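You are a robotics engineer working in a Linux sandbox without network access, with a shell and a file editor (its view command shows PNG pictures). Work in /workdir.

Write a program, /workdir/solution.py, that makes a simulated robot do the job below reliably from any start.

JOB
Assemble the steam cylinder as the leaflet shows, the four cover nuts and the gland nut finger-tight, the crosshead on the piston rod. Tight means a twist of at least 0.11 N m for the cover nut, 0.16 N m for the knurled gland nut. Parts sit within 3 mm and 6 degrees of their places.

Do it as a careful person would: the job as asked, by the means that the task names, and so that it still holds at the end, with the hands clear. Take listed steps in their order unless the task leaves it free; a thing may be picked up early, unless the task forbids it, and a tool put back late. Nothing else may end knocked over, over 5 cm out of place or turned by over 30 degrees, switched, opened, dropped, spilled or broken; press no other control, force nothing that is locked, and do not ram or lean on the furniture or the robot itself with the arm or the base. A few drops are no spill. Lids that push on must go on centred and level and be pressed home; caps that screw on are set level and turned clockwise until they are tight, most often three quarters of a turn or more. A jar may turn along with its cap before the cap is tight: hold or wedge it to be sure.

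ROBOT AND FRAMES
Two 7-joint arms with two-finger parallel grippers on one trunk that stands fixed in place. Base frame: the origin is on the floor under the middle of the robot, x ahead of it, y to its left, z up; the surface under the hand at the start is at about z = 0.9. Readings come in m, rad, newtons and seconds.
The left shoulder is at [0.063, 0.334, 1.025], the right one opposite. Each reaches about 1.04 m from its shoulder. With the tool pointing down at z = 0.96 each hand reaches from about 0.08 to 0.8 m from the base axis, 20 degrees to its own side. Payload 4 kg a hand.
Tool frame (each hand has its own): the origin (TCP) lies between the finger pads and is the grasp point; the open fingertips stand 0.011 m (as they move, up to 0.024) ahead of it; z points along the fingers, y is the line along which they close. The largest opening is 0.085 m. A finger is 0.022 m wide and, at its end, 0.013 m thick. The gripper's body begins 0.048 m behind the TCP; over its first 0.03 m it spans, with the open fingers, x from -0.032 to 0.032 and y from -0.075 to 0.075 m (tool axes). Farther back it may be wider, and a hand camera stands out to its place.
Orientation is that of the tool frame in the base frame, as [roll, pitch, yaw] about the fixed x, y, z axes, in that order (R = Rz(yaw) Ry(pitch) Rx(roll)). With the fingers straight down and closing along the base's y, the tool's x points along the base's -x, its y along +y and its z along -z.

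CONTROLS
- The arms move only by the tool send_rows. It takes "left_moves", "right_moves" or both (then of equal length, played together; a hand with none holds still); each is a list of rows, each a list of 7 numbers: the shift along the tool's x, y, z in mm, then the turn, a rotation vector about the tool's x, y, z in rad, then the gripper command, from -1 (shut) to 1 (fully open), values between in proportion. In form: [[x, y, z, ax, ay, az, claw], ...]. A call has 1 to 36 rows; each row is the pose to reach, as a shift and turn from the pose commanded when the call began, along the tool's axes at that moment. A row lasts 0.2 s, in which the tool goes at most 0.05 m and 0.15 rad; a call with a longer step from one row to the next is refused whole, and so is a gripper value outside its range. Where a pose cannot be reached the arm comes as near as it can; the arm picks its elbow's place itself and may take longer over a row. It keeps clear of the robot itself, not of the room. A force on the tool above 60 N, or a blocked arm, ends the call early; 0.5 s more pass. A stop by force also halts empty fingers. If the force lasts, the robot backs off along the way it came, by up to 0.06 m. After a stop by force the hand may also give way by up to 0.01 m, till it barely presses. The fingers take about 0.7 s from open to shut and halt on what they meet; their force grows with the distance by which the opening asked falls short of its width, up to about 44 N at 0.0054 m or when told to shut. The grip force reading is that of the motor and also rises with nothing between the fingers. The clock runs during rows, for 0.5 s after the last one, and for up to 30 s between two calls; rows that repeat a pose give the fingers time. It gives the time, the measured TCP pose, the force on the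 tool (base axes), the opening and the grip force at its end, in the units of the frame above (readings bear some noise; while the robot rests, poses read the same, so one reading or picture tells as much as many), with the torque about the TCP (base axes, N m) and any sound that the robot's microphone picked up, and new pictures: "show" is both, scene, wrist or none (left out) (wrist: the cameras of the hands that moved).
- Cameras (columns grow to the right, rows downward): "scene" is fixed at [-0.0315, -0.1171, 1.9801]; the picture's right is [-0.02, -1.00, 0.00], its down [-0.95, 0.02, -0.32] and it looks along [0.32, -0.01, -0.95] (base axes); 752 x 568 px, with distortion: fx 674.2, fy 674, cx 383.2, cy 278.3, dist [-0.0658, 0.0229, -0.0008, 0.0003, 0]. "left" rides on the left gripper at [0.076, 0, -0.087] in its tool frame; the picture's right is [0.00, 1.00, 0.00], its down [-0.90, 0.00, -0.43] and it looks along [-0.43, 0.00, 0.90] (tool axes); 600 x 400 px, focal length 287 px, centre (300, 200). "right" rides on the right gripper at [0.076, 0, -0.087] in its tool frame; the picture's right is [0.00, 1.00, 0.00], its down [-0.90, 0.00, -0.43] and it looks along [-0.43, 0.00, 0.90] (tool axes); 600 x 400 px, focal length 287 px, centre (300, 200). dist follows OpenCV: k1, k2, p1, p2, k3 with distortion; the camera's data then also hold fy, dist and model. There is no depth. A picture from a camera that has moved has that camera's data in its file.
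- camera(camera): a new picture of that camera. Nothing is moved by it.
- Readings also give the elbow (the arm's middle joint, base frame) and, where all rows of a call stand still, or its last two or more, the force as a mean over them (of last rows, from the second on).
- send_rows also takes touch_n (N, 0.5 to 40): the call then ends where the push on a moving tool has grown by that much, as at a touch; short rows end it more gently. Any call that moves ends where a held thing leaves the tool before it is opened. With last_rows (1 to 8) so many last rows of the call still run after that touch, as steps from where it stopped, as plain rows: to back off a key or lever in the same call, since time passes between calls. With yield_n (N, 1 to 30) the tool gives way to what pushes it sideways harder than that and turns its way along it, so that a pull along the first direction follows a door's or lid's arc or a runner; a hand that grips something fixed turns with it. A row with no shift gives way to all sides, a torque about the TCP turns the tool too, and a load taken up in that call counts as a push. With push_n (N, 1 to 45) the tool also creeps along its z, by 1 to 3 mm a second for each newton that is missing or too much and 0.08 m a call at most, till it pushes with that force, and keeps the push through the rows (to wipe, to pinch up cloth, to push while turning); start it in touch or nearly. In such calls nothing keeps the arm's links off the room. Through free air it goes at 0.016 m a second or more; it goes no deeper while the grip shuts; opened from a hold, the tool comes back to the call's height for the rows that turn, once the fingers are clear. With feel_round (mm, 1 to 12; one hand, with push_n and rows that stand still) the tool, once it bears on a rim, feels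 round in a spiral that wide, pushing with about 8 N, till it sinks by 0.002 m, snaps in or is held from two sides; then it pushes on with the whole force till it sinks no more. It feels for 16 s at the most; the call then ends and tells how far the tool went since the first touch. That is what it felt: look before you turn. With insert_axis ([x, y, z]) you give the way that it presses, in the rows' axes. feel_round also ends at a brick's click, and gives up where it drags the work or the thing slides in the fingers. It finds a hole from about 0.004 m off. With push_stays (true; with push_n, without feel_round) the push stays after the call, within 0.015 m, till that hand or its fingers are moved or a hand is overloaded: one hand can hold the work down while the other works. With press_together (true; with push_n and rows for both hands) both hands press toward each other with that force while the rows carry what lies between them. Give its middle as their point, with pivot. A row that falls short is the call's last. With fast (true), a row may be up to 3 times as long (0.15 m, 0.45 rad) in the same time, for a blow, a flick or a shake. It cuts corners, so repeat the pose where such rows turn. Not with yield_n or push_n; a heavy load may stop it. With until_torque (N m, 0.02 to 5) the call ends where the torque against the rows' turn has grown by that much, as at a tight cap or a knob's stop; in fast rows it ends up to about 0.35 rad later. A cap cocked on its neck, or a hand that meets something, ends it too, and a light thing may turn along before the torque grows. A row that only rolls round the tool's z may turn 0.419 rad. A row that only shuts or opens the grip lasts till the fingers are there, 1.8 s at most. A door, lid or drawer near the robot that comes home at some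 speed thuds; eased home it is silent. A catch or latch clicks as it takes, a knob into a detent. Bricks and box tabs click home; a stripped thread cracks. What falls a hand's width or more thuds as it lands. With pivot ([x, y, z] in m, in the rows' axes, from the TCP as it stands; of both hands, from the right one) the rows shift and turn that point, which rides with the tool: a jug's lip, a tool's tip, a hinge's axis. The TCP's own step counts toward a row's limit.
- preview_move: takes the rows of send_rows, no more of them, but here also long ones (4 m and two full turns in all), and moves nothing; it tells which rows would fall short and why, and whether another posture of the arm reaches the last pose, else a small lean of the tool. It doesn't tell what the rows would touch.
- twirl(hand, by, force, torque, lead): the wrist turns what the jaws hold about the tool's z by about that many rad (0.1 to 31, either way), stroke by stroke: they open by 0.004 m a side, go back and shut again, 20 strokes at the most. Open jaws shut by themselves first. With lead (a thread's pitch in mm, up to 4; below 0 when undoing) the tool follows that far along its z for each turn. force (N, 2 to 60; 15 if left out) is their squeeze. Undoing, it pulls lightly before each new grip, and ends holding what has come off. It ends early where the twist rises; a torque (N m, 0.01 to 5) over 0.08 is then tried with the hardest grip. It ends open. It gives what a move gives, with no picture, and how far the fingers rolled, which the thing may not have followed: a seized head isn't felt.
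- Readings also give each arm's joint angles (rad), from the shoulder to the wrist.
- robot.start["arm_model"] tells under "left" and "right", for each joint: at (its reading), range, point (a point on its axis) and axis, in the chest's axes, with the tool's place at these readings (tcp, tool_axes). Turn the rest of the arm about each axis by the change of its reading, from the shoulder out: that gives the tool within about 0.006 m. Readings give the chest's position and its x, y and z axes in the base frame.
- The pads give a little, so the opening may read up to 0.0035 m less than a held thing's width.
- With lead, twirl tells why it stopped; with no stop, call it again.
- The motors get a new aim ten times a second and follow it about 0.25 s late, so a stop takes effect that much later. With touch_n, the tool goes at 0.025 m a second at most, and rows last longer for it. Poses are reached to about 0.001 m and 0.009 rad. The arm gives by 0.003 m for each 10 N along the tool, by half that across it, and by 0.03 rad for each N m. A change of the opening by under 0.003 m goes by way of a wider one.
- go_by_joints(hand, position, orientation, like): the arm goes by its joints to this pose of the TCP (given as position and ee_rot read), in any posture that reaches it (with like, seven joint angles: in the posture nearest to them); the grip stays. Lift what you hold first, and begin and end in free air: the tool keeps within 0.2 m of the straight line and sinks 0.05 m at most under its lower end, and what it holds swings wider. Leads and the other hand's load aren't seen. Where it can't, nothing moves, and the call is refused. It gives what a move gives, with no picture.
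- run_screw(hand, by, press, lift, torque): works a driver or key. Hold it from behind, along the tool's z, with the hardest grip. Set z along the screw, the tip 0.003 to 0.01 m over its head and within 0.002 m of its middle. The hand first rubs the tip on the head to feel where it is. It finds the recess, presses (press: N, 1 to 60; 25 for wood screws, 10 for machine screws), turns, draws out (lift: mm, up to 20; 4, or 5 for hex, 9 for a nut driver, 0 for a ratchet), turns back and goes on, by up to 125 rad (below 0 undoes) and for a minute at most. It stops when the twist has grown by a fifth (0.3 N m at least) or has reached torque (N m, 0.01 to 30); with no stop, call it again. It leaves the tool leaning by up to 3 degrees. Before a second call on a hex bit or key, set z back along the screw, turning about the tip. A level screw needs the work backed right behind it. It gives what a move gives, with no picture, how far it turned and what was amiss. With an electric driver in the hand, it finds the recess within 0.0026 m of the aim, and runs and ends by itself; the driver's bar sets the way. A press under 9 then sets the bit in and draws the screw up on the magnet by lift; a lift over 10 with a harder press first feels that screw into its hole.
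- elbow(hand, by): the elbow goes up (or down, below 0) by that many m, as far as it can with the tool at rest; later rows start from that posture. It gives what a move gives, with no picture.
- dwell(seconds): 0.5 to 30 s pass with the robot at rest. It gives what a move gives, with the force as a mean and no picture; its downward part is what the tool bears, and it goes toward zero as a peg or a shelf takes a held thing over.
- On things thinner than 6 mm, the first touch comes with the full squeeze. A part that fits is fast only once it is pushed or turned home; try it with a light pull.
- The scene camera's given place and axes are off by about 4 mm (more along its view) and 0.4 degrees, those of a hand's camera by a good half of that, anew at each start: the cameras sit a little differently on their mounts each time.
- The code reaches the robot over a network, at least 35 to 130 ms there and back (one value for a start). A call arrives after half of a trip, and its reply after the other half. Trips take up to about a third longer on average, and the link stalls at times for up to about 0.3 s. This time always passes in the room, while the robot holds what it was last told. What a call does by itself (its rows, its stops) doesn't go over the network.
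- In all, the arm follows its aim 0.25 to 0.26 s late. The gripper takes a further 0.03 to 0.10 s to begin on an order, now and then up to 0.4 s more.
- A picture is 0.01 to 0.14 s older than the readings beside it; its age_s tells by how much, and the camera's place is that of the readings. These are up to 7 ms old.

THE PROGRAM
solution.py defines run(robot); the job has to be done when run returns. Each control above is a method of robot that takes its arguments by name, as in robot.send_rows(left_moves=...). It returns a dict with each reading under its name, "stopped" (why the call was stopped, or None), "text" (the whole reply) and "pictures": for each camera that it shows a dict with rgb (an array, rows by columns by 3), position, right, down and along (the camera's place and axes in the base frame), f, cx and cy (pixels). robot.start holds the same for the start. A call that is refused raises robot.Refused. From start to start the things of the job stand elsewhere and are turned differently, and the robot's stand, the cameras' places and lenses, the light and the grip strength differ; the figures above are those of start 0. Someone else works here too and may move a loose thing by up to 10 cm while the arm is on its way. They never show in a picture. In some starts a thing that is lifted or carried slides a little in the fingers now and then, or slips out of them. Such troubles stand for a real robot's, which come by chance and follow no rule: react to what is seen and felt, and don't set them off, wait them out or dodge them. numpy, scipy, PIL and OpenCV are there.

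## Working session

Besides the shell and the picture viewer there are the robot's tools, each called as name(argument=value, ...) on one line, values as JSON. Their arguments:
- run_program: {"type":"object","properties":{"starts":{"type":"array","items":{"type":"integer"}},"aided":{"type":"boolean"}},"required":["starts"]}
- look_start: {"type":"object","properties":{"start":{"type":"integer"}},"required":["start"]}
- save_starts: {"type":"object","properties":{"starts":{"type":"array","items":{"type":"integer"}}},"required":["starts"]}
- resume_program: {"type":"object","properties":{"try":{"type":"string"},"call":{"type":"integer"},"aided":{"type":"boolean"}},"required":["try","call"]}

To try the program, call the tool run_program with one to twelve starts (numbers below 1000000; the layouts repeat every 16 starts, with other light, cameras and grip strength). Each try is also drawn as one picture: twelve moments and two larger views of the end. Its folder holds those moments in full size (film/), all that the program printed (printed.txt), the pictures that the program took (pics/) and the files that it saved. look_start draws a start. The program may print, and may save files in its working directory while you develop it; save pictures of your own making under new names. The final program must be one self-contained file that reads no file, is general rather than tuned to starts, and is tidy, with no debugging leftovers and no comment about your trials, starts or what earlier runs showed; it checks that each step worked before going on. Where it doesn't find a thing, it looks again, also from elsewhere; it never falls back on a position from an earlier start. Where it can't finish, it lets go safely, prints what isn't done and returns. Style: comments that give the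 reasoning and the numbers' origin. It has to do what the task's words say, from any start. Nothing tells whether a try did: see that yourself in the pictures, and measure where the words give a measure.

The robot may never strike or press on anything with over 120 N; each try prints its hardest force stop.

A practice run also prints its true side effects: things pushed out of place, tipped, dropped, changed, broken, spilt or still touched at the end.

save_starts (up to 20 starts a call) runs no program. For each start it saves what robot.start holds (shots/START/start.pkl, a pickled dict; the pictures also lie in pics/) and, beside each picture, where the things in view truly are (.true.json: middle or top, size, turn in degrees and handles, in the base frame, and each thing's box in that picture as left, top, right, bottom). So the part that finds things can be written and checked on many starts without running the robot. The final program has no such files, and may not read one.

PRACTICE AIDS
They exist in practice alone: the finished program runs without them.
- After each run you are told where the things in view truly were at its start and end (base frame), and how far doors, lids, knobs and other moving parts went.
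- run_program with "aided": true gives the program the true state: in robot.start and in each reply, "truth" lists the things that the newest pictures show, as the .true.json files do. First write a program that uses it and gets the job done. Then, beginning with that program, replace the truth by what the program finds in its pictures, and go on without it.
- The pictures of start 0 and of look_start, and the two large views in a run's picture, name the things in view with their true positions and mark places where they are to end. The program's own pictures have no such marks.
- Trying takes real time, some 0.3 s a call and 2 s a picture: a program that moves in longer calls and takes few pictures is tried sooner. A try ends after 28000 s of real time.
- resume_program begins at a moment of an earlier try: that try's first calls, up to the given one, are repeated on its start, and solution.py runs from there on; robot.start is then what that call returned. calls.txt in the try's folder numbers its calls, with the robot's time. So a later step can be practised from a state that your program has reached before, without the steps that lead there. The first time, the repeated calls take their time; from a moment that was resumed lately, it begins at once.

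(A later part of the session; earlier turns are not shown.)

```bash
cd /workdir; cat src/f_station.py
```

```text
# ------------------------------------------------------------- finding and moving loose parts

# Large parts come first: once they are known, their holes cannot be taken for rings.
PARTS = {GASKET: 1, COVER: 1, PISTON: 1, GLAND: 1, CROSSHEAD: 1, RING: 2, BUSH: 1, NUT: 4}
# Between them these views show all sides of the cylinder and the bench to both sides of it.
# Each is aimed at x, y from the cylinder, facing an azimuth, at a slant (degrees), from a distance.
TOURS = {"left": [(-0.08, -0.08, 0, 25, 0.32), (-0.05, 0.22, 45, 25, 0.32), (0.12, 0.25, 90, 5, 0.3),
                  (0, 0, 90, 25, 0.32), (0.03, 0, 180, 25, 0.32), (0.14, -0.02, 250, 15, 0.32),
                  (0, 0, 270, 35, 0.33), (-0.1, -0.15, 290, 25, 0.3)],
         "right": [(-0.1, -0.25, 0, 25, 0.3), (-0.1, -0.48, -45, 25, 0.3), (-0.1, -0.42, -90, 5, 0.3),
                   (-0.1, -0.4, 180, 15, 0.3), (-0.1, -0.3, 90, 35, 0.32)]}
BENCH_FRONT = -0.188    # the bench's edge, from the cylinder
WORK_AREA = np.array([0.03, -0.07, 0]), (0.23, 0.55)    # its middle, from the cylinder, and half its size
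# Leeways, as for refine. One view hardly tells height, so that stays with what the part rests on.
PROPPED = np.array([5 * MM, 5 * MM, 0.2 * MM, 0.05, 0.05, 0.2])
# In the tool's axes. The pads fix a held part's turn about x. As it is gripped, its depth between
# the fingers is known from what it rests on; what slides later on goes along the fingers.
GRIPPED = np.array([2 * MM, 1 * MM, 0.2 * MM, 0.005, 0.01, 0.05])
HELD = np.array([0.3 * MM, 1 * MM, 3 * MM, 0.005, 0.03, 0.05])


class Station:
    """What is known of the bench, and the means to take parts from it and to set them down."""

    def __init__(self, robot):
        self.bench = Bench()
        self.left, self.right = self.arms = [Arm(robot, side, self.bench) for side in ("left", "right")]
        self.cylinder = None
        self.fitted = []            # the parts that are on the cylinder

    def loose(self, shape=None):
        return [thing for thing in self.bench.things
                if thing.shape in PARTS and thing not in self.fitted and shape in (None, thing.shape)]

    def missing(self, shape):
        return PARTS[shape] - sum(thing.shape is shape for thing in self.bench.things)

    def use(self, arm):
        """Only one arm is over the bench at a time."""
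        (self.right if arm is self.left else self.left).park()
        return arm

    def go(self, arm, goal):
        if not arm.travel(goal):
            raise Trouble(f"there is no clear way for the {arm.side} arm")

    # ---- looking

    def survey(self):
        """Find the fixtures, calibrate both cameras and find the parts."""
        self.find_fixtures()
        views = []
        for arm in self.arms:
            own = self.tour(arm)
            if not calibrate(own, self.bench):
                own += self.tour(arm, shift=0.04)
                if not calibrate(own, self.bench):
                    raise Trouble(f"the {arm.side} camera's views of the bench do not agree")
            # The hand that does the fitting is the one to measure the cylinder.
            if arm is self.left and not self.measure(self.cylinder, own):
                raise Trouble("the cylinder does not look as it should")
            views += own
        self.measure(self.leaflet, views)       # if that fails, the first look is good to 3 mm
        # The board is of the same wood as the bench, so that only some of its edges show.
        find(BOARD, 1, self.place(-0.1, -0.24), (0.1, 0.1), views, self.bench, least=0.3)
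        self.take_stock(views, self.place(*WORK_AREA[0]), WORK_AREA[1])

    def place(self, x, y, z=0.0):
        return carried(self.cylinder.frame, np.array([x, y, z]))

    def measure(self, fixture, views):
        """Take a fixture's pose anew, now that the cameras are calibrated; False if it hardly shows."""
        self.bench.things.remove(fixture)
        seen = fit_near(fixture.shape, self.bench.ground(fixture.middle[None])[0], 0.012, views, self.bench)
        self.bench.things.append(fixture)
        self.note("measure", seen, fixture)
        if seen.score > FAINT:
            fixture.frame = seen.frame
        return seen.score > FAINT

    def find_fixtures(self):
        """Look from high up, where nothing can be hit, till cylinder and leaflet are seen.
        The cameras are not yet calibrated, which lowers the scores."""
        for arm in self.arms[::-1]:
            arm.unfold()
        views = []
        for x, y, yaw, least in ((0.27, 0.25, 0.15, 0.44), (0.3, 0.2, 0.7, 0.41),
                                 (0.36, 0.3, 0.3, 0.38), (0.27, 0.3, 1.2, 0.34)):
            for arm in self.arms:
                arm.travel(pose((x, arm.sign * y, HIGH), turn(arm.sign * yaw * Z) @ FINGERS_DOWN))
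                views.append(arm.look())
            self.bench.things = []
            cylinder = find(CYLINDER, 1, np.array([0.45, 0.1, 0]), (0.2, 0.3), views, self.bench, least)
            if cylinder:            # the leaflet stands to its right
                self.cylinder = cylinder[0]
                leaflet = find(LEAFLET, 1, self.place(0.1, -0.36), (0.12, 0.12), views, self.bench, least)
                if leaflet:
                    self.leaflet = leaflet[0]
                    self.bench.things += [Thing(shape, self.cylinder.frame) for shape in BYSTANDERS]
                    return
            self.bench.things = []
        raise Trouble("the cylinder and its leaflet are not to be seen")

    def tour(self, arm, shift=0.0):
        """Pictures of this arm's side of the bench; a `shift` gives other viewpoints."""
        self.use(arm)
        views = [arm.look_at(self.place(x + shift, y + shift), azimuth * DEG + 10 * shift, distance, slant * DEG)
                 for x, y, azimuth, slant, distance in TOURS[arm.side]]
        return [view for view in views if view]

    def take_stock(self, views, middle, half):
        """Forget the loose parts within `half` (x, y) of a place, and look there for all that are missing."""
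        for part in self.loose():
            if (np.abs(part.middle - middle)[:2] < half).all():
                self.bench.things.remove(part)
        for shape in PARTS:
            count = self.missing(shape) + (self.missing(BUSH) if shape is RING else 0)
            if count > 0 and shape is not BUSH:
                for part in find(shape, count, middle, half, views, self.bench):
                    under = shifted(pose(part.frame[:3, 3]), -STAND.height * Z)
                    if (shape is GASKET and abs(under[2, 3] - self.bench.height) < 2 * MM
                            and all(thing.shape is not STAND for thing in self.bench.things)):
                        self.bench.things.append(Thing(STAND, under))

    def look_round(self, place):
        """Find anew what lies near a place: a part may be moved by 0.1 m, or roll as far."""
        arm = self.use(self.left if place[1] > -0.1 else self.right)
        place = place * (1, 1, 0) + self.bench.height * Z
        views = [arm.look_at(place, azimuth, 0.33, 20 * DEG) for azimuth in np.arange(4) * np.pi / 2]
        self.take_stock([view for view in views if view], place, (0.14, 0.14))

    def locate(self, shape):
        """The loose part of this kind that lies nearest to the cylinder."""
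        for shift in (0.0, 0.04, -0.04):
            if not self.loose(shape):
                print(f"looking over the whole bench for a {shape.name}")
                views = self.tour(self.left, shift) + self.tour(self.right, shift)
                self.take_stock(views, self.place(*WORK_AREA[0]), np.add(WORK_AREA[1], abs(shift)))
        if not self.loose(shape):
            raise Hopeless(f"no {shape.name} is to be seen")
        return min(self.loose(shape), key=lambda part: length(part.middle - self.cylinder.middle))

    def sight(self, arm, part):
        """Look at a part that the hand is over and note where it is. Gives how far it has moved."""
        views, before = [arm.look()], Thing(part.shape, part.frame)
        if self.bench.hides(carried(part.frame, part.shape.skin[::5]), views[0].eye, [part]).mean() > 0.4:
            return 0.0              # the flange may come between camera and fingertips
        seen = refine(part, views, self.bench, RESTING if is_upright(part) else PROPPED)
        if seen.score < CERTAIN and is_upright(part):
            self.bench.things.remove(part)
            places = part.frame[:3, 3] + lattice(spread(0.015, 1.5 * MM), spread(0.015, 1.5 * MM), 0)
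            other = fit(part.shape, upright(part.shape, min(10 * DEG, 6 * MM / part.shape.reach)),
                        places, views, self.bench, RESTING)
            self.bench.things.append(part)
            seen = other if other.score > seen.score + 0.05 else seen
        if seen.score < (FAINT if length(seen.middle - part.middle) < 2 * MM else LIKELY):
            raise Trouble(f"the {part.shape.name} is not where it was", part.middle)
        part.frame, part.score = seen.frame, seen.score
        if not part.shape.period:   # a round part has no turn of its own
            part.frame = pointed(pose(seen.frame[:3, 3], before.frame[:3, :3]), seen.frame[:3, 2])
        return length(carried(part.frame, part.shape.skin) - carried(before.frame, part.shape.skin)).max()

    def sight_held(self, arm, leeway):
        """See how the part sits in the hand that is to fit it. False if it does not show, or is tipped."""
        view, shape, options = arm.look(), arm.held.shape, []
        for shift in np.array([0, 3, -3, 6, -6])[:, None] * MM * np.eye(3)[leeway[:3].argmax()]:
            options.append(refine(Thing(shape, view.tool @ shifted(arm.held.frame, shift)), [view],
                                  self.bench, leeway, axes=view.tool[:3, :3]))
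        seen = max(options, key=lambda seen: seen.score)
        self.note("grip", seen, view)
        held = np.linalg.inv(view.tool) @ seen.frame
        if seen.score < FAINT or np.pi - lean_of(held) > 7 * DEG:
            return False
        # The turn of a small part is known better from the pads on its faces than from a picture.
        turned = held if shape in (GASKET, COVER) else arm.held.frame
        arm.held = Thing(shape, pointed(pose(held[:3, 3], turned[:3, :3]), -Z))
        return True

    def note(self, *what):
        pass

    # ---- handling

    def take(self, part, grasp):
        """Take the part and lift it. False if it turns out to lie so differently that the grasp
        has to be planned anew."""
        arm, pinch = self.use(grasp.arm), grasp.pinch
        grip = np.linalg.inv(part.frame) @ grasp.tool       # the grasp follows the part as it is seen
        arm.opening = pinch.opening
        self.go(arm, backed(grasp.tool, HOVER))
        if self.sight(arm, part) > 4 * MM:
            return False
        try:
            if not arm.line(backed(part.frame @ grip, 0.014), step=5 * MM, touch_n=6):
                raise Trouble(f"the hand met something on its way to the {part.shape.name}", part.middle)
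            if self.sight(arm, part) > 4 * MM:
                return False
            tool = part.frame @ grip
            arm.line(backed(tool, 0.012))
            # Heights read up to 1.5 mm wrong, so go 2 mm deeper unless the fingertips touch.
            if arm.touch(tool[:3, 2] * 0.014, 4):
                if within(tool, arm.tool[:3, 3])[2] < -3 * MM:
                    raise Trouble(f"the fingers could not get round the {part.shape.name}", part.middle)
                arm.line(backed(arm.aim, 1.2 * MM))
            arm.grip(0.0)
            # The pads give by up to 3.5 mm; a nut may be held across its flats or its corners.
            if not -3.5 * MM < arm.width - pinch.width < (2 * MM if grasp.square else 5 * MM):
                width = arm.width
                arm.grip(pinch.opening)
                raise Trouble(f"the fingers shut to {width / MM:.0f} mm on the {part.shape.name}", part.middle)
            # Closing has centred the part between the pads; along them it stays where it was.
            off = within(arm.tool, carried(tool, 0.02 * Z)) - 0.02 * Z
            arm.held = Thing(part.shape, shifted(np.linalg.inv(grip), off * (1, 0, 1)))
            arm.pinch, arm.held_width, arm.source = pinch, arm.width, part
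            self.bench.things.remove(part)
            if grasp.square:
                self.sight_held(arm, GRIPPED)
        finally:
            arm.withdraw(HOVER - max(0, -within(part.frame @ grip, arm.aim[:3, 3])[2]))
        arm.check_hold()
        return True

    def spots(self, arm):
        """Clear places on the bench for the held part, the best first."""
        shape = arm.held.shape
        if shape.reach > 0.05 and is_upright(arm.source) and arm.source.frame[2, 3] < self.bench.height + 0.02:
            yield arm.source.frame[:3, 3]       # a large part is best put back where it was
        cell = 5 * MM
        xs, ys = np.arange(BENCH_FRONT, 0.2, cell), np.arange(-0.55, 0.35, cell)
        places = self.place(0, 0) + lattice(xs, ys, 0)
        free = (self.bench.distance(places + 2.5 * MM * Z) > 2 * MM).reshape(len(xs), len(ys))
        free[0] = False
        room = cv2.distanceTransform(free.astype(np.uint8), cv2.DIST_L2, 5).ravel() * cell
        edge = places[:, 0] - places[0, 0]
        # Room round it counts most; then a short way, the left hand's own side, and being far
        # enough from the bench's edge for a dropped part to stay on it.
        worth = (np.minimum(room, shape.reach + 0.04) - 0.04 * length(places - arm.tool[:3, 3])
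                 - 0.1 * np.maximum(0.05 - places[:, 1], 0) + 0.2 * np.minimum(edge, 0.1))
        # Close to the cylinder the hand has no room, and behind it on the right the leaflet is in the way.
        x, y, _ = (places - self.cylinder.middle).T
        worth[(room < shape.half[0] + cell) | (edge < 0.045) | (np.hypot(x, y) < 0.135) | ((x > 0) & (y < 0.1))] = -1
        while worth.max() > -1:
            place = places[worth.argmax()]
            worth[length(places - place) < 0.025] = -1
            yield place

    def laid(self, arm, place, yaw, righting):
        """The tool pose that puts the held part on a place. If `righting`, that is upright, or so near
        to it that the part rights itself or at least comes off its head; otherwise it is as it lay."""
        held = arm.held
        tool = spun(yaw) @ np.linalg.inv(held.frame)
        short = np.pi - lean_of(tool) - (STEEPEST - DEG)
        if not righting or (short > held.shape.rights and lean_of(arm.source.frame) < 110 * DEG):
            tool = spun(yaw) @ arm.source.frame @ np.linalg.inv(held.frame)
        elif short > 0:
            tool = pointed(tool, unit(tool[:3, 2] * (1, 1, 0)) * np.sin(STEEPEST - DEG) - Z * np.cos(STEEPEST - DEG))
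        points = np.vstack([hand_points(arm.pinch.opening, arm.held_width)[:, :3],
                            carried(held.frame, held.shape.skin)])
        return shifted(tool, place - np.r_[carried(tool, held.middle)[:2], carried(tool, points)[:, 2].min()])

    def set_down(self, arm):
        """Put the held part where the left hand can take it squarely; failing that, anywhere."""
        held, cloud = arm.held, hand_points(arm.pinch.opening, arm.held_width)
        for choosy, place in itertools.product((True, False), list(itertools.islice(self.spots(arm), 60))):
            tools = np.array([self.laid(arm, place, yaw, choosy) for yaw in np.arange(24) * 15 * DEG])
            tools = tools[workable(arm, tools) & workable(arm, tools + pose(0.025 * Z) - pose())]
            for tool in sorted(tools, key=lambda tool: abs(arm.roll_of(tool) - arm.roll_of(arm.aim))):
                part = landed(Thing(held.shape, tool @ held.frame), place[2])
                if (side_room(shifted(tool, 2 * MM * Z), cloud, self.bench, []) < 2 * MM
                        or self.bench.distance(carried(part.frame, held.shape.skin) + 4 * MM * Z).min() < 2 * MM):
                    continue
                regrasp = best_grasp([self.left], part, self.bench, only_square=is_upright(part))
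                handy = regrasp and regrasp.stands and (regrasp.cost < 3 or not is_upright(part))
                if (handy or not choosy) and arm.travel(shifted(tool, 0.025 * Z)):
                    arm.check_hold()
                    arm.touch(-0.033 * Z, 3 + 60 * held.shape.reach)
                    self.note("put")
                    arm.check_hold()
                    arm.release()
                    self.note("put")
                    self.bench.things.append(part)
                    arm.withdraw(HOVER)
                    self.note("put")
                    return part
        raise Hopeless(f"there is no free place to set the {held.shape.name} down")

    def drag(self, part):
        """Press lightly on a part that lies too close to something, and draw it into the open."""
        plan = best_drag(self.arms, part, self.bench)
        if plan is None:
            raise Trouble(f"the {part.shape.name} lies where the fingers cannot get at it", part.middle)
        arm, tool, way = plan
        before = part.middle
        self.use(arm).opening = 0.0
        self.go(arm, backed(tool, HOVER))
        if arm.line(backed(tool, 0.008), step=5 * MM, touch_n=6) and arm.touch(tool[:3, 2] * 0.024, 3):
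            arm.rub(way, 5)
        arm.withdraw(HOVER)
        self.look_round(before)

    def shift_out(self, part, clumsy=False):
        """Bring a part that cannot be taken squarely to a better place, or at least nearer to that.
        After `clumsy` tries a hemmed-in part is dragged, even if there seems to be a grasp."""
        grasp = best_grasp(self.arms, part, self.bench)
        if grasp is None or (grasp.cost > 16 - 5 * clumsy and part.shape.reach < 0.02):
            self.drag(part)
        elif self.take(part, grasp):
            self.set_down(grasp.arm)

    def fetch(self, shape, clumsy=False):
        """End with a part of this kind held squarely in the left hand."""
        for _ in range(8):
            part = self.locate(shape)
            grasp = best_grasp([self.left], part, self.bench, only_square=True)
            if grasp is None or grasp.cost > 7.5:
                self.shift_out(part, clumsy)
            elif self.take(part, grasp):
                return
        raise Trouble(f"the {shape.name} would not come to lie where it can be taken", part.middle)

    def recover(self, trouble):
        """After a step has failed: empty the hands, and look again where things may have changed."""
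        place = trouble.place
        for arm in self.arms:
            if arm.held and arm.holds():
                self.set_down(arm)
            elif arm.held:
                arm.release()
                place = arm.tool[:3, 3]
        if place is not None:
            self.look_round(place)
```

```bash
cd /workdir; cat src/g_job.py; cat dev/dbg.py dev/x2.py dev/p.py dev/build.sh dev/ed.py
```

```text
# ------------------------------------------------------------------------------------ the job

# Heights above the bench, measured on the cylinder and by assembling it (m).
FLANGE, STUD_TOP, BORE_BOTTOM, ROD_TOP = 0.100, 0.127, 0.022, 0.167
COVER_SEAT, COVER_TOP, BOX_TOP = 0.098, 0.113, 0.143
NUT_START, GLAND_START, GLAND_SEAT, CROSSHEAD_SEAT = 0.122, 0.139, 0.133, 0.151
PITCH = 1.5 * MM


class Assembly(Station):
    """The steps of the leaflet. Each finds its part in the left hand and leaves the hand clear."""

    def seat(self, height, at=np.zeros(3), yaw=0.0):
        return self.cylinder.frame @ pose(at + height * Z, turn(yaw * Z))

    def bring(self, seats, gate):
        """Carry the held part to 15 mm above the height at which it first meets something, over the
        handiest of some equally good seats. Gives that seat."""
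        arm = self.left

        def tools(seat):
            tool = seat @ np.linalg.inv(arm.held.frame)
            return [shifted(tool, (self.place(0, 0, gate + 0.015) - seat[:3, 3]) * Z), tool]

        for seat in sorted(seats, key=lambda seat: abs(arm.roll_of(tools(seat)[0]) - arm.roll_of(arm.aim))):
            if arm.reaches(tools(seat)).all() and arm.travel(tools(seat)[0]):
                arm.check_hold()
                if not self.sight_held(arm, HELD):
                    raise Trouble(f"the {arm.held.shape.name} has shifted or tipped in the fingers")
                return seat
        raise Trouble(f"there is no clear way to the cylinder with the {arm.held.shape.name}")

    def slide_on(self, seat, gates, force, slack=1.5 * MM):
        """Lower the held part till its underside is at the seat. `gates` are the heights at which it
        may catch on an edge: just above each the hand is set right, and on one it feels round."""
        arm, name = self.left, self.left.held.shape.name

        def gap():
            return carried(arm.tool, arm.held.frame[:3, 3])[2] - seat[2, 3]

        def tool(above, yaw=0.0):
            return shifted(seat, above * Z) @ spun(yaw) @ np.linalg.inv(arm.held.frame)

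        try:
            heights = [self.place(0, 0, gate)[2] - seat[2, 3] for gate in gates]
            arm.line(tool(heights[0] + 4 * MM), step=5 * MM, touch_n=force)
            for gate, after in zip(heights, heights[1:] + [-6 * MM]):
                for yaw in np.array([0, 0, 1.2, -1.2]) * DEG:
                    arm.settle(tool(gate + 4 * MM, yaw), arm.held.frame[:3, 3])
                    depth = gap() - after - 4 * MM
                    if arm.touch(-depth * Z, force) and gap() > max(after + 5 * MM, slack):
                        arm.check_hold()
                        arm.feel_round(force + 2)
                        arm.touch(-max(gap() - after - 4 * MM, MM) * Z, force)
                    arm.check_hold()
                    self.note("slide", gate, gap())
                    if gap() < max(after + 6 * MM, slack):
                        break
                else:
                    raise Trouble(f"the {name} sticks {gap() / MM:.0f} mm above its place")
        except Trouble:
            if arm.holds():         # else it may well have fallen into place, as the next check will show
                arm.withdraw(heights[0] + 0.015 - gap())
                raise

    def let_go(self, seat, rise):
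        """Open, count the part as fitted, and lift the hand clear."""
        part = Thing(self.left.held.shape, seat)
        self.left.release()
        self.bench.things.append(part)
        self.fitted.append(part)
        self.left.withdraw(rise)
        return part

    def not_fitted(self, part, why):
        """Count a part as lost again; gives the trouble to be raised."""
        self.fitted.remove(part)
        self.bench.things.remove(part)
        return Trouble(f"the {part.shape.name} {why}", part.middle)

    def confirm(self, part):
        """Pictures from two or more sides must show the part within 2 mm and 4 degrees of its seat."""
        views, bearing = [], np.arctan2(*(self.cylinder.middle - part.middle)[1::-1])
        for swing in (-0.8, 0.8, 2.4, -2.4):
            view = self.left.look_at(part.middle, bearing + swing, 0.22, 35 * DEG)
            views += [view] if view else []
            if len(views) >= 2:
                seen = refine(part, views, self.bench, LEANING)
                self.note("seated", seen, part)
                askew = turn_between(part.frame, seen.frame)[:3 if part.shape.period else 2]
                if (seen.score > FAINT and length(seen.middle - part.middle) < 2 * MM and length(askew) < 4 * DEG
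                        and (part.shape is not GASKET or is_reddish(part, views, self.bench))):
                    return
        raise self.not_fitted(part, "does not sit in its place")

    def fit_gasket(self):
        seat = self.bring([self.seat(FLANGE, yaw=quarter * np.pi / 2) for quarter in range(4)], STUD_TOP)
        # The fingertips reach below the gasket and must stop short of the flange, so it drops the rest.
        below = fingertip(self.left.width) - self.left.held.frame[2, 3]
        self.slide_on(shifted(seat, (max(below, 0) + 4 * MM) * Z), [STUD_TOP], 3, slack=3 * MM)
        self.confirm(self.let_go(seat, 0.04))

    def fit_piston(self):
        seat = self.bring([self.seat(BORE_BOTTOM, yaw=yaw) for yaw in np.arange(8) * np.pi / 4], STUD_TOP)
        self.slide_on(seat, [FLANGE], 8)
        self.confirm(self.let_go(seat, HOVER))
        self.bench.headroom = self.bench.height + CROSSHEAD.height + 0.015

    def fit_cover(self):
        seat = self.bring([self.seat(COVER_SEAT, yaw=quarter * np.pi / 2) for quarter in range(4)], ROD_TOP)
        self.slide_on(seat, [ROD_TOP, STUD_TOP - 3 * MM], 8)
        self.confirm(self.let_go(seat, 0.06))

    def tighten(self, torque):
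        """Turn the nut between the open fingers on by small steps, till it resists with `torque`.
        False if it still runs freely, or if the pads ride over its corners first."""
        arm = self.left
        idle = arm.twist(4)
        arm.grip(0.0)
        for step in range(14):
            arm.roll(3 * DEG)
            twist = arm.twist(1) - idle
            self.note("tight", step, idle, twist)
            if twist > torque and arm.twist(5) - idle > torque:
                return True
            if step > 5 and twist < torque / 4:
                break
        return False

    def screw(self, nut, start, sweep, torque):
        """Run the nut down in strokes of `sweep` from the tool pose `start`, tighten it, and lift
        the hand clear. Gives how far it has gone down its thread."""
        arm, width, turned = self.left, self.left.pinch.width, 0.0
        if length((start - arm.aim)[:3, 3]) > 8 * MM:       # it fell from the fingers on the way down
            arm.line(start, step=2 * MM, touch_n=5)
        arm.settle(start)
        for stroke in range(int(10 * 2 * np.pi / sweep)):   # the longest thread has six turns
            # A light grip for the first turn, which lets the nut find its thread.
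            arm.grip(width - 2.5 * MM if turned < 2 * np.pi else 0.0)
            if not width - 1.5 * MM < arm.width < width + 3.5 * MM:
                break
            # A stop takes effect late, and the hand then swings back: this only finds the seat.
            free = arm.roll(sweep, PITCH * sweep / (2 * np.pi), until_torque=0.15)
            self.note("stroke", stroke, free)
            angle = arm.roll_of(arm.aim) - arm.roll_of(start)
            turned += angle
            arm.grip(width + 8 * MM)
            if not free:
                arm.unwind(start @ spun(angle % (60 * DEG)))        # back by whole faces of a hexagon
                tight = self.tighten(torque)
                arm.grip(width + 8 * MM)
                if tight:
                    nut.frame = pose(nut.frame[:3, 3], arm.aim[:3, :3] @ FINGERS_DOWN @ turn(np.pi / 2 * Z))
                    arm.withdraw(0.06)
                    return PITCH * turned / (2 * np.pi)
            arm.unwind(start)
        arm.grip(width + 8 * MM)
        arm.withdraw(0.06)
        raise self.not_fitted(nut, "has not taken to its thread")

    def fit_nut(self):
        """The nuts go on crosswise. The knuckles would meet the piston rod if the fingers closed
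        toward it, so each stroke runs from 60 degrees before the tangent to 60 degrees past it."""
        arm = self.left
        stud = STUDS[[0, 2, 1, 3][sum(part.shape is NUT for part in self.fitted)]] * MM
        bearing, sweep = np.arctan2(stud[1], stud[0]), 120 * DEG
        starts = [self.seat(COVER_TOP + 3 * MM + fingertip(0.017), stud, bearing + side + sweep / 2)
                  @ pose(rotation=FINGERS_DOWN) for side in (0, np.pi)]
        start = min(starts, key=lambda start: abs(arm.roll_of(start @ spun(sweep / 2))))
        seat = pose(self.place(*stud[:2], NUT_START), start[:3, :3] @ arm.held.frame[:3, :3])
        self.slide_on(self.bring([seat], STUD_TOP), [STUD_TOP], 3, slack=2.5 * MM)
        nut = self.let_go(shifted(seat, (COVER_TOP - NUT_START) * Z), 0.0)
        if self.screw(nut, start, sweep, 0.19) < NUT_START - COVER_TOP - PITCH:
            self.confirm(nut)

    def fit_packing(self):
        """A bush or ring is taken down the rod to the stuffing box, let fall in, and pressed flush."""
        arm = self.left
        seat = self.bring([self.seat(BOX_TOP, yaw=yaw) for yaw in np.arange(8) * np.pi / 4], ROD_TOP)
        self.slide_on(seat, [ROD_TOP], 3, slack=3 * MM)
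        dropped = not arm.holds()
        part = self.let_go(shifted(seat, -0.01 * Z), 0.012)
        if dropped:                 # it has gone down the rod, unless it is to be found elsewhere
            self.bench.things.remove(part)
            self.look_round(part.middle)
            if not self.missing(part.shape):
                self.fitted.remove(part)
                raise Trouble(f"the {part.shape.name} has fallen beside the rod")
            self.bench.things.append(part)
            return
        arm.grip(0.017)             # just round the rod, over the ring's face
        arm.touch(-0.018 * Z, 8)
        proud = arm.tool[2, 3] - fingertip(arm.width) - seat[2, 3]
        self.note("proud", proud)
        arm.withdraw(0.045)
        if proud > 3 * MM:
            raise Hopeless(f"the packing stands {proud / MM:.0f} mm out of the stuffing box")

    def fit_gland(self):
        arm, sweep = self.left, 280 * DEG
        start = arm.with_roll(self.seat(GLAND_START - 2 * MM + fingertip(0.045)) @ pose(rotation=FINGERS_DOWN),
                              -sweep / 2)
        seat = pose(self.place(0, 0, GLAND_START), start[:3, :3] @ arm.held.frame[:3, :3])
        self.slide_on(self.bring([seat], ROD_TOP), [ROD_TOP - 0.01], 4, slack=2.5 * MM)
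        gland = self.let_go(shifted(seat, (GLAND_SEAT - GLAND_START) * Z), 0.0)
        self.screw(gland, start, sweep, 0.26)
        self.confirm(gland)

    def fit_crosshead(self):
        """The leaflet shows it with its pin hole toward the cylinder's port face."""
        seat = self.bring([self.seat(CROSSHEAD_SEAT, yaw=yaw) for yaw in (np.pi / 2, -np.pi / 2)], ROD_TOP)
        self.slide_on(seat, [ROD_TOP], 6)
        if self.left.holds():
            self.left.touch(-5 * MM * Z, 12)
        self.confirm(self.let_go(seat, 0.05))

    def clear_surroundings(self):
        """Once the cover is on, the hand no longer fits beside the cylinder: move such parts first."""
        covered = Bench()
        for _ in range(12):
            covered.things = self.bench.things + [Thing(COVER, self.seat(COVER_SEAT))]
            for part in sorted(self.loose(), key=lambda part: -length(part.middle - self.cylinder.middle)):
                if part.shape is not COVER and length((part.middle - self.cylinder.middle)[:2]) < 0.16:
                    grasp = best_grasp([self.left], part, covered, only_square=True)
                    if grasp is None or grasp.cost > 5:
                        self.shift_out(part, self.clumsy)
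                        break
            else:
                return

    def attempt(self, shape, step):
        """Fetch the part, if any, and do the step; what goes wrong is cleared up and tried again."""
        trouble = None
        for tries in range(8):
            self.clumsy = tries >= 2
            try:
                if trouble:
                    self.recover(trouble)
                if shape:
                    self.fetch(shape, self.clumsy)
                return step()
            except Trouble as new:
                trouble = new
                print(f"trying again: {trouble}")
        raise Hopeless(str(trouble))

    def finish(self):
        """Set down what is held and take both hands away."""
        for arm in self.arms:
            try:
                if arm.held and arm.holds():
                    self.set_down(arm)
                arm.park()
            except (Trouble, Hopeless) as trouble:
                print(f"while clearing away: {trouble}")


def run(robot):
    job = Assembly(robot)
    steps = ([("gasket", GASKET, job.fit_gasket), ("piston", PISTON, job.fit_piston),
              ("room round the cylinder", None, job.clear_surroundings), ("back cover", COVER, job.fit_cover)]
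             + [(f"cover nut {number}", NUT, job.fit_nut) for number in (1, 2, 3, 4)]
             + [("neck bush", BUSH, job.fit_packing)]
             + [(f"packing ring {number}", RING, job.fit_packing) for number in (1, 2)]
             + [("gland nut", GLAND, job.fit_gland), ("crosshead", CROSSHEAD, job.fit_crosshead)])
    try:
        job.survey()
        while steps:
            job.attempt(*steps[0][1:])
            print(f"done: {steps.pop(0)[0]}")
    except (Trouble, Hopeless, robot.Refused) as trouble:
        print(f"giving up: {trouble}. Not done: {', '.join(step[0] for step in steps)}")
    job.finish()


# ================= development only
import pickle, time, traceback, resource
_print = print
def print(*a):
    _print(f"[{RB.last['time']:.0f}]", *a, flush=True)
np.set_printoptions(precision=1, suppress=True, linewidth=250)
TN = {'piston with rod':PISTON,'copper gasket':GASKET,'back cover':COVER,'neck bush':BUSH,'packing ring':RING,'crosshead':CROSSHEAD,'cover nut':NUT,'knurled gland nut':GLAND}
LOG = None
def log(*a):
    LOG.write(f"[{RB.last['time']:.0f}] " + ' '.join(f'{x:.2f}' if isinstance(x, float) else str(x) for x in a) + '\n'); LOG.flush()
class Rb:
    def __init__(s, robot):
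        s.r, s.start, s.Refused, s.last, s.truth, s.n, s.pic = robot, robot.start, robot.Refused, robot.start, [], 0, 0
    def __getattr__(s, n):
        def f(**k):
            r = getattr(s.r, n)(**k); s.n += 1
            if n == 'camera':
                s.truth = r.get('truth') or []; s.pic += 1
            else:
                s.last = r
                snd = [l for l in r['text'].split('\n') if 'sound' in l.lower() or 'heard' in l.lower()]
                if snd: log('   SOUND', s.n, snd)
                if r['stopped'] or n not in ('send_rows', 'dwell', 'elbow'):
                    h = 'left' if 'left_moves' in k or k.get('hand') == 'left' else 'right'
                    log('   call', s.n, n, h, {a: b for a, b in k.items() if not a.endswith('moves') and n == 'send_rows'}, (r['stopped'] or '').replace('stopped in ', '').replace('(left hand): ', '').split(';')[0].replace('the force on the tool changed by as much as was asked', 'TOUCH')[:60], 'F', np.array(r[h + '_force']), 'at', np.array(r[h + '_position']) / MM)
            return r
        return f
def truth_of(thing):
    T = [t for t in RB.truth if TN.get(t['name']) is thing.shape]
    if not T: return 'truth -'
    t = min(T, key=lambda t: length(thing.middle - t['centre']))
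    return f"true-est {(t['centre'] - thing.middle) / MM} tilt {t['tilt']} dyaw {wrapped(t['yaw'] - yaw_of(thing.frame) / DEG, thing.shape.period / DEG) if thing.shape.period else 0:.0f} z {t['foot_top_z'][0]}"
def wrap(cls, name, after=None, before=None):
    old = getattr(cls, name)
    def new(self, *a, **k):
        if before: before(self, *a, **k)
        r = old(self, *a, **k)
        if after: after(self, r, *a, **k)
        return r
    setattr(cls, name, new)
def rel(job, thing): return f"{thing.shape.name.split()[-1]}{((thing.middle - job.cylinder.frame[:3, 3]) / MM).round().astype(int).tolist()}{'T%.0f' % (lean_of(thing.frame) / DEG) if lean_of(thing.frame) > .05 else ''} {thing.score:.2f}"
def note(job, what, *a):
    arm = job.left
    if what == 'grip':
        seen, view = a; h = np.linalg.inv(view.tool) @ seen.frame
        log('grip', seen.shape.name, float(seen.score), 'pic', RB.pic, 'd', (h - arm.held.frame)[:3, 3] / MM, 'turn', turn_between(pose(rotation=arm.held.frame[:3, :3].T), pose(rotation=h[:3, :3].T)) / -DEG, truth_of(seen), 'w', arm.width / MM)
    elif what == 'seated':
        seen, part = a; log('seated', part.shape.name, float(seen.score), (seen.middle - part.middle) / MM, float(lean_of(seen.frame) / DEG), truth_of(part))
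    elif what == 'slide': log('slide gate', a[0] / MM, 'gap', a[1] / MM, 'F', arm.force)
    elif what == 'measure': log('measure', a[0].shape.name, float(a[0].score), (a[0].middle - a[1].middle) / MM)
    elif what == 'put':
        a = job.left if job.left.aim[2, 3] < 1.1 else job.right
        if a.source.shape.reach > .02 and not is_upright(a.source):
            RB.camera(camera=a.side); log('   put', [(t['centre'], t['tilt'], t['foot_top_z']) for t in RB.truth if TN.get(t['name']) is a.source.shape], 'w', a.width / MM, 'F', a.force, 'lean', float(180 - lean_of(a.tool) / DEG), 'pic', RB.pic)
    elif what == 'proud': log('proud', a[0] / MM)
    else: log(what, *[round(x, 3) if isinstance(x, float) else x for x in a], 'tq', float(arm.torque[2]), 'F', arm.force, 'w', arm.width / MM, 'g', RB.last['left_grip_force'], 'roll', float(arm.roll_of(arm.tool)))
Station.note = note
wrap(Station, 'sight', lambda j, r, arm, p: log('sight', rel(j, p), 'pic', RB.pic, 'moved', r / MM, truth_of(p)))
wrap(Station, 'take_stock', lambda j, r, *a: log('stock', ' '.join(rel(j, p) for p in j.loose()), 'missing', [s.name for s in PARTS if j.missing(s)]))
wrap(Station, 'find_fixtures', lambda j, r: log('fixtures', j.cylinder.score, j.leaflet.score, 'pics', RB.pic))
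wrap(Station, 'survey', lambda j, r: log('survey', j.cylinder.frame[:3, 3] / MM, yaw_of(j.cylinder.frame) / DEG, rel(j, j.leaflet), [rel(j, t) for t in j.bench.things if t.shape is BOARD], 'cpu', time.process_time(), 'MB', resource.getrusage(0).ru_maxrss // 1024))
wrap(Station, 'take', lambda j, r, p, g: log('took', r, g.arm.width / MM), lambda j, p, g: log('take', rel(j, p), g.arm.side, 'cost', float(g.cost), 'lean', float(180 - lean_of(g.tool) / DEG), 'cpu', time.process_time()))
wrap(Station, 'set_down', lambda j, r, arm: log('set down', rel(j, r)))
wrap(Station, 'drag', None, lambda j, p: log('drag', rel(j, p)))
_trouble = Trouble.__init__
def _t(s, m, place=None):
    _trouble(s, m, place); log('TROUBLE', m, 'pic', RB.pic, 'call', RB.n)
Trouble.__init__ = _t
import os
START = int(os.getcwd().rsplit('start', 1)[-1]) if 'start' in os.getcwd() else -1
_look = Arm.look
def look(self):
    pic = self.robot.camera(camera=self.side)['pictures'][self.side]
    v = View(pic, self.lens, self.width); v.n, v.side, v.truth = RB.pic, self.side, RB.truth
    v.raw = dict(pic, rgb=cv2.imencode('.png', pic['rgb'])[1]); return v
Arm.look = look
def dump(j, views, *a):
    if j.fitted or getattr(j, 'dumps', 0):
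        pickle.dump(dict(things=[(t.shape.name, t.frame, t in j.fitted) for t in j.bench.things], args=a, lens={x.side: (x.lens.mount, x.lens.error) for x in j.arms},
                     views=[(v.raw, v.side, v.opening, v.n, v.truth) for v in views]), open(f'stock{RB.pic}.pkl', 'wb'))
    j.dumps = 1
wrap(Station, 'take_stock', None, dump)
_run = run
def run(robot):
    global RB, LOG
    RB, LOG = Rb(robot), open('log.txt', 'w')
    try:
        _run(RB)
    finally:
        log('end cpu', time.process_time(), 'MB', resource.getrusage(0).ru_maxrss // 1024, 'pics', RB.pic, 'calls', RB.n)

# experiments: START -> (steps, {shape: [fractions of the carry at which it is dropped]})
PLAN = {}
def exp_run(robot, steps, drops):
    job = Assembly(robot)
    _travel = Arm.travel
    def travel(self, goal):
        if self.held is not None and drops.get(self.held.shape) and length((goal[:3, 3] - job.cylinder.middle)[:2]) < .06:
            frames = self.route(goal); u = drops[self.held.shape].pop(0)
            way = np.array([length((f - goal)[:2, 3]) for f in frames])
            k = max(1, int(np.argmax(way <= max(u, way.min() + 1e-9))) - 1)
            frames = (frames + [goal] * 4)[:k + 3]
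            self.follow(frames[:max(0, k - 20)])
            part, start = frames[max(0, k - 20):], self.aim
            rows = [[*map(float, np.r_[within(start, f[:3, 3]) / MM, turn_between(start, f)]), 1.0 if i >= len(part) - 3 else -1.0] for i, f in enumerate(part)]
            self._read(self.robot.send_rows(**{self.side + '_moves': rows})); self.aim = self.tool
            self.grip(0.0)
            RB.camera(camera='scene'); log('DROPPED', self.held.shape.name, 'hand', (self.tool - job.cylinder.frame)[:3, 3] / MM, [((t['centre'] - job.cylinder.frame[:3, 3]) / MM, t['tilt']) for t in RB.truth if TN.get(t['name']) is self.held.shape], 'pic', RB.pic)
            raise Trouble('injected drop')
        return _travel(self, goal)
    Arm.travel = travel
    def carry():
        job.bring([job.seat(.15, yaw=y * np.pi / 2) for y in range(4)], ROD_TOP); job.set_down(job.left)
    S = dict(gasket=(GASKET, job.fit_gasket), piston=(PISTON, job.fit_piston), room=(None, job.clear_surroundings), cover=(COVER, job.fit_cover),
             nut=(NUT, job.fit_nut), bush=(BUSH, job.fit_packing), ring=(RING, job.fit_packing), gland=(GLAND, job.fit_gland), cross=(CROSSHEAD, job.fit_crosshead),
             xcross=(CROSSHEAD, carry), xgland=(GLAND, carry), xnut=(NUT, carry), xring=(RING, carry))
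    try:
        job.survey()
        for s in steps.split():
            job.attempt(*S[s]); print('done', s)
    except (Trouble, Hopeless, robot.Refused) as t:
        print('GIVING UP', t)
    job.finish()
_full = _run
def _run(robot):
    return exp_run(robot, *PLAN[START]) if START in PLAN else _full(robot)
PLAN.update({2: ('xcross', {}), 15: ('xcross', {}), 13: ('gasket piston room', {}),
  101: ('gasket piston', {PISTON: [.2]}), 102: ('gasket piston', {PISTON: [.02]}), 103: ('gasket', {GASKET: [.15]}), 104: ('gasket', {GASKET: [.03]}),
  105: ('xcross', {CROSSHEAD: [.2]})})
#!/bin/bash
cd /workdir; cat src/*.py > solution.py; if [ "$1" != clean ]; then cat dev/dbg.py >> solution.py; fi; for f in "${@:2}"; do cat $f >> solution.py; done
python3 -m py_compile solution.py && wc -l solution.py; python3 -m pyflakes solution.py 2>/dev/null | head
def sub(f, a, b, n=1):
    s=open(f).read(); assert s.count(a)>=1, (f,a); assert n!=1 or s.count(a)==1,(f,a,s.count(a)); open(f,'w').write(s.replace(a,b))
def cut(f, a, b, new):
    s=open(f).read(); i=s.index(a); j=s.index(b,i) if b else len(s); open(f,'w').write(s[:i]+new+s[j:])
A,B,C,W,D,E,F,G=['/workdir/src/'+f+'.py' for f in 'a_head b_shapes c_view c_wfit d_arm e_grasp f_station g_job'.split()]
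```

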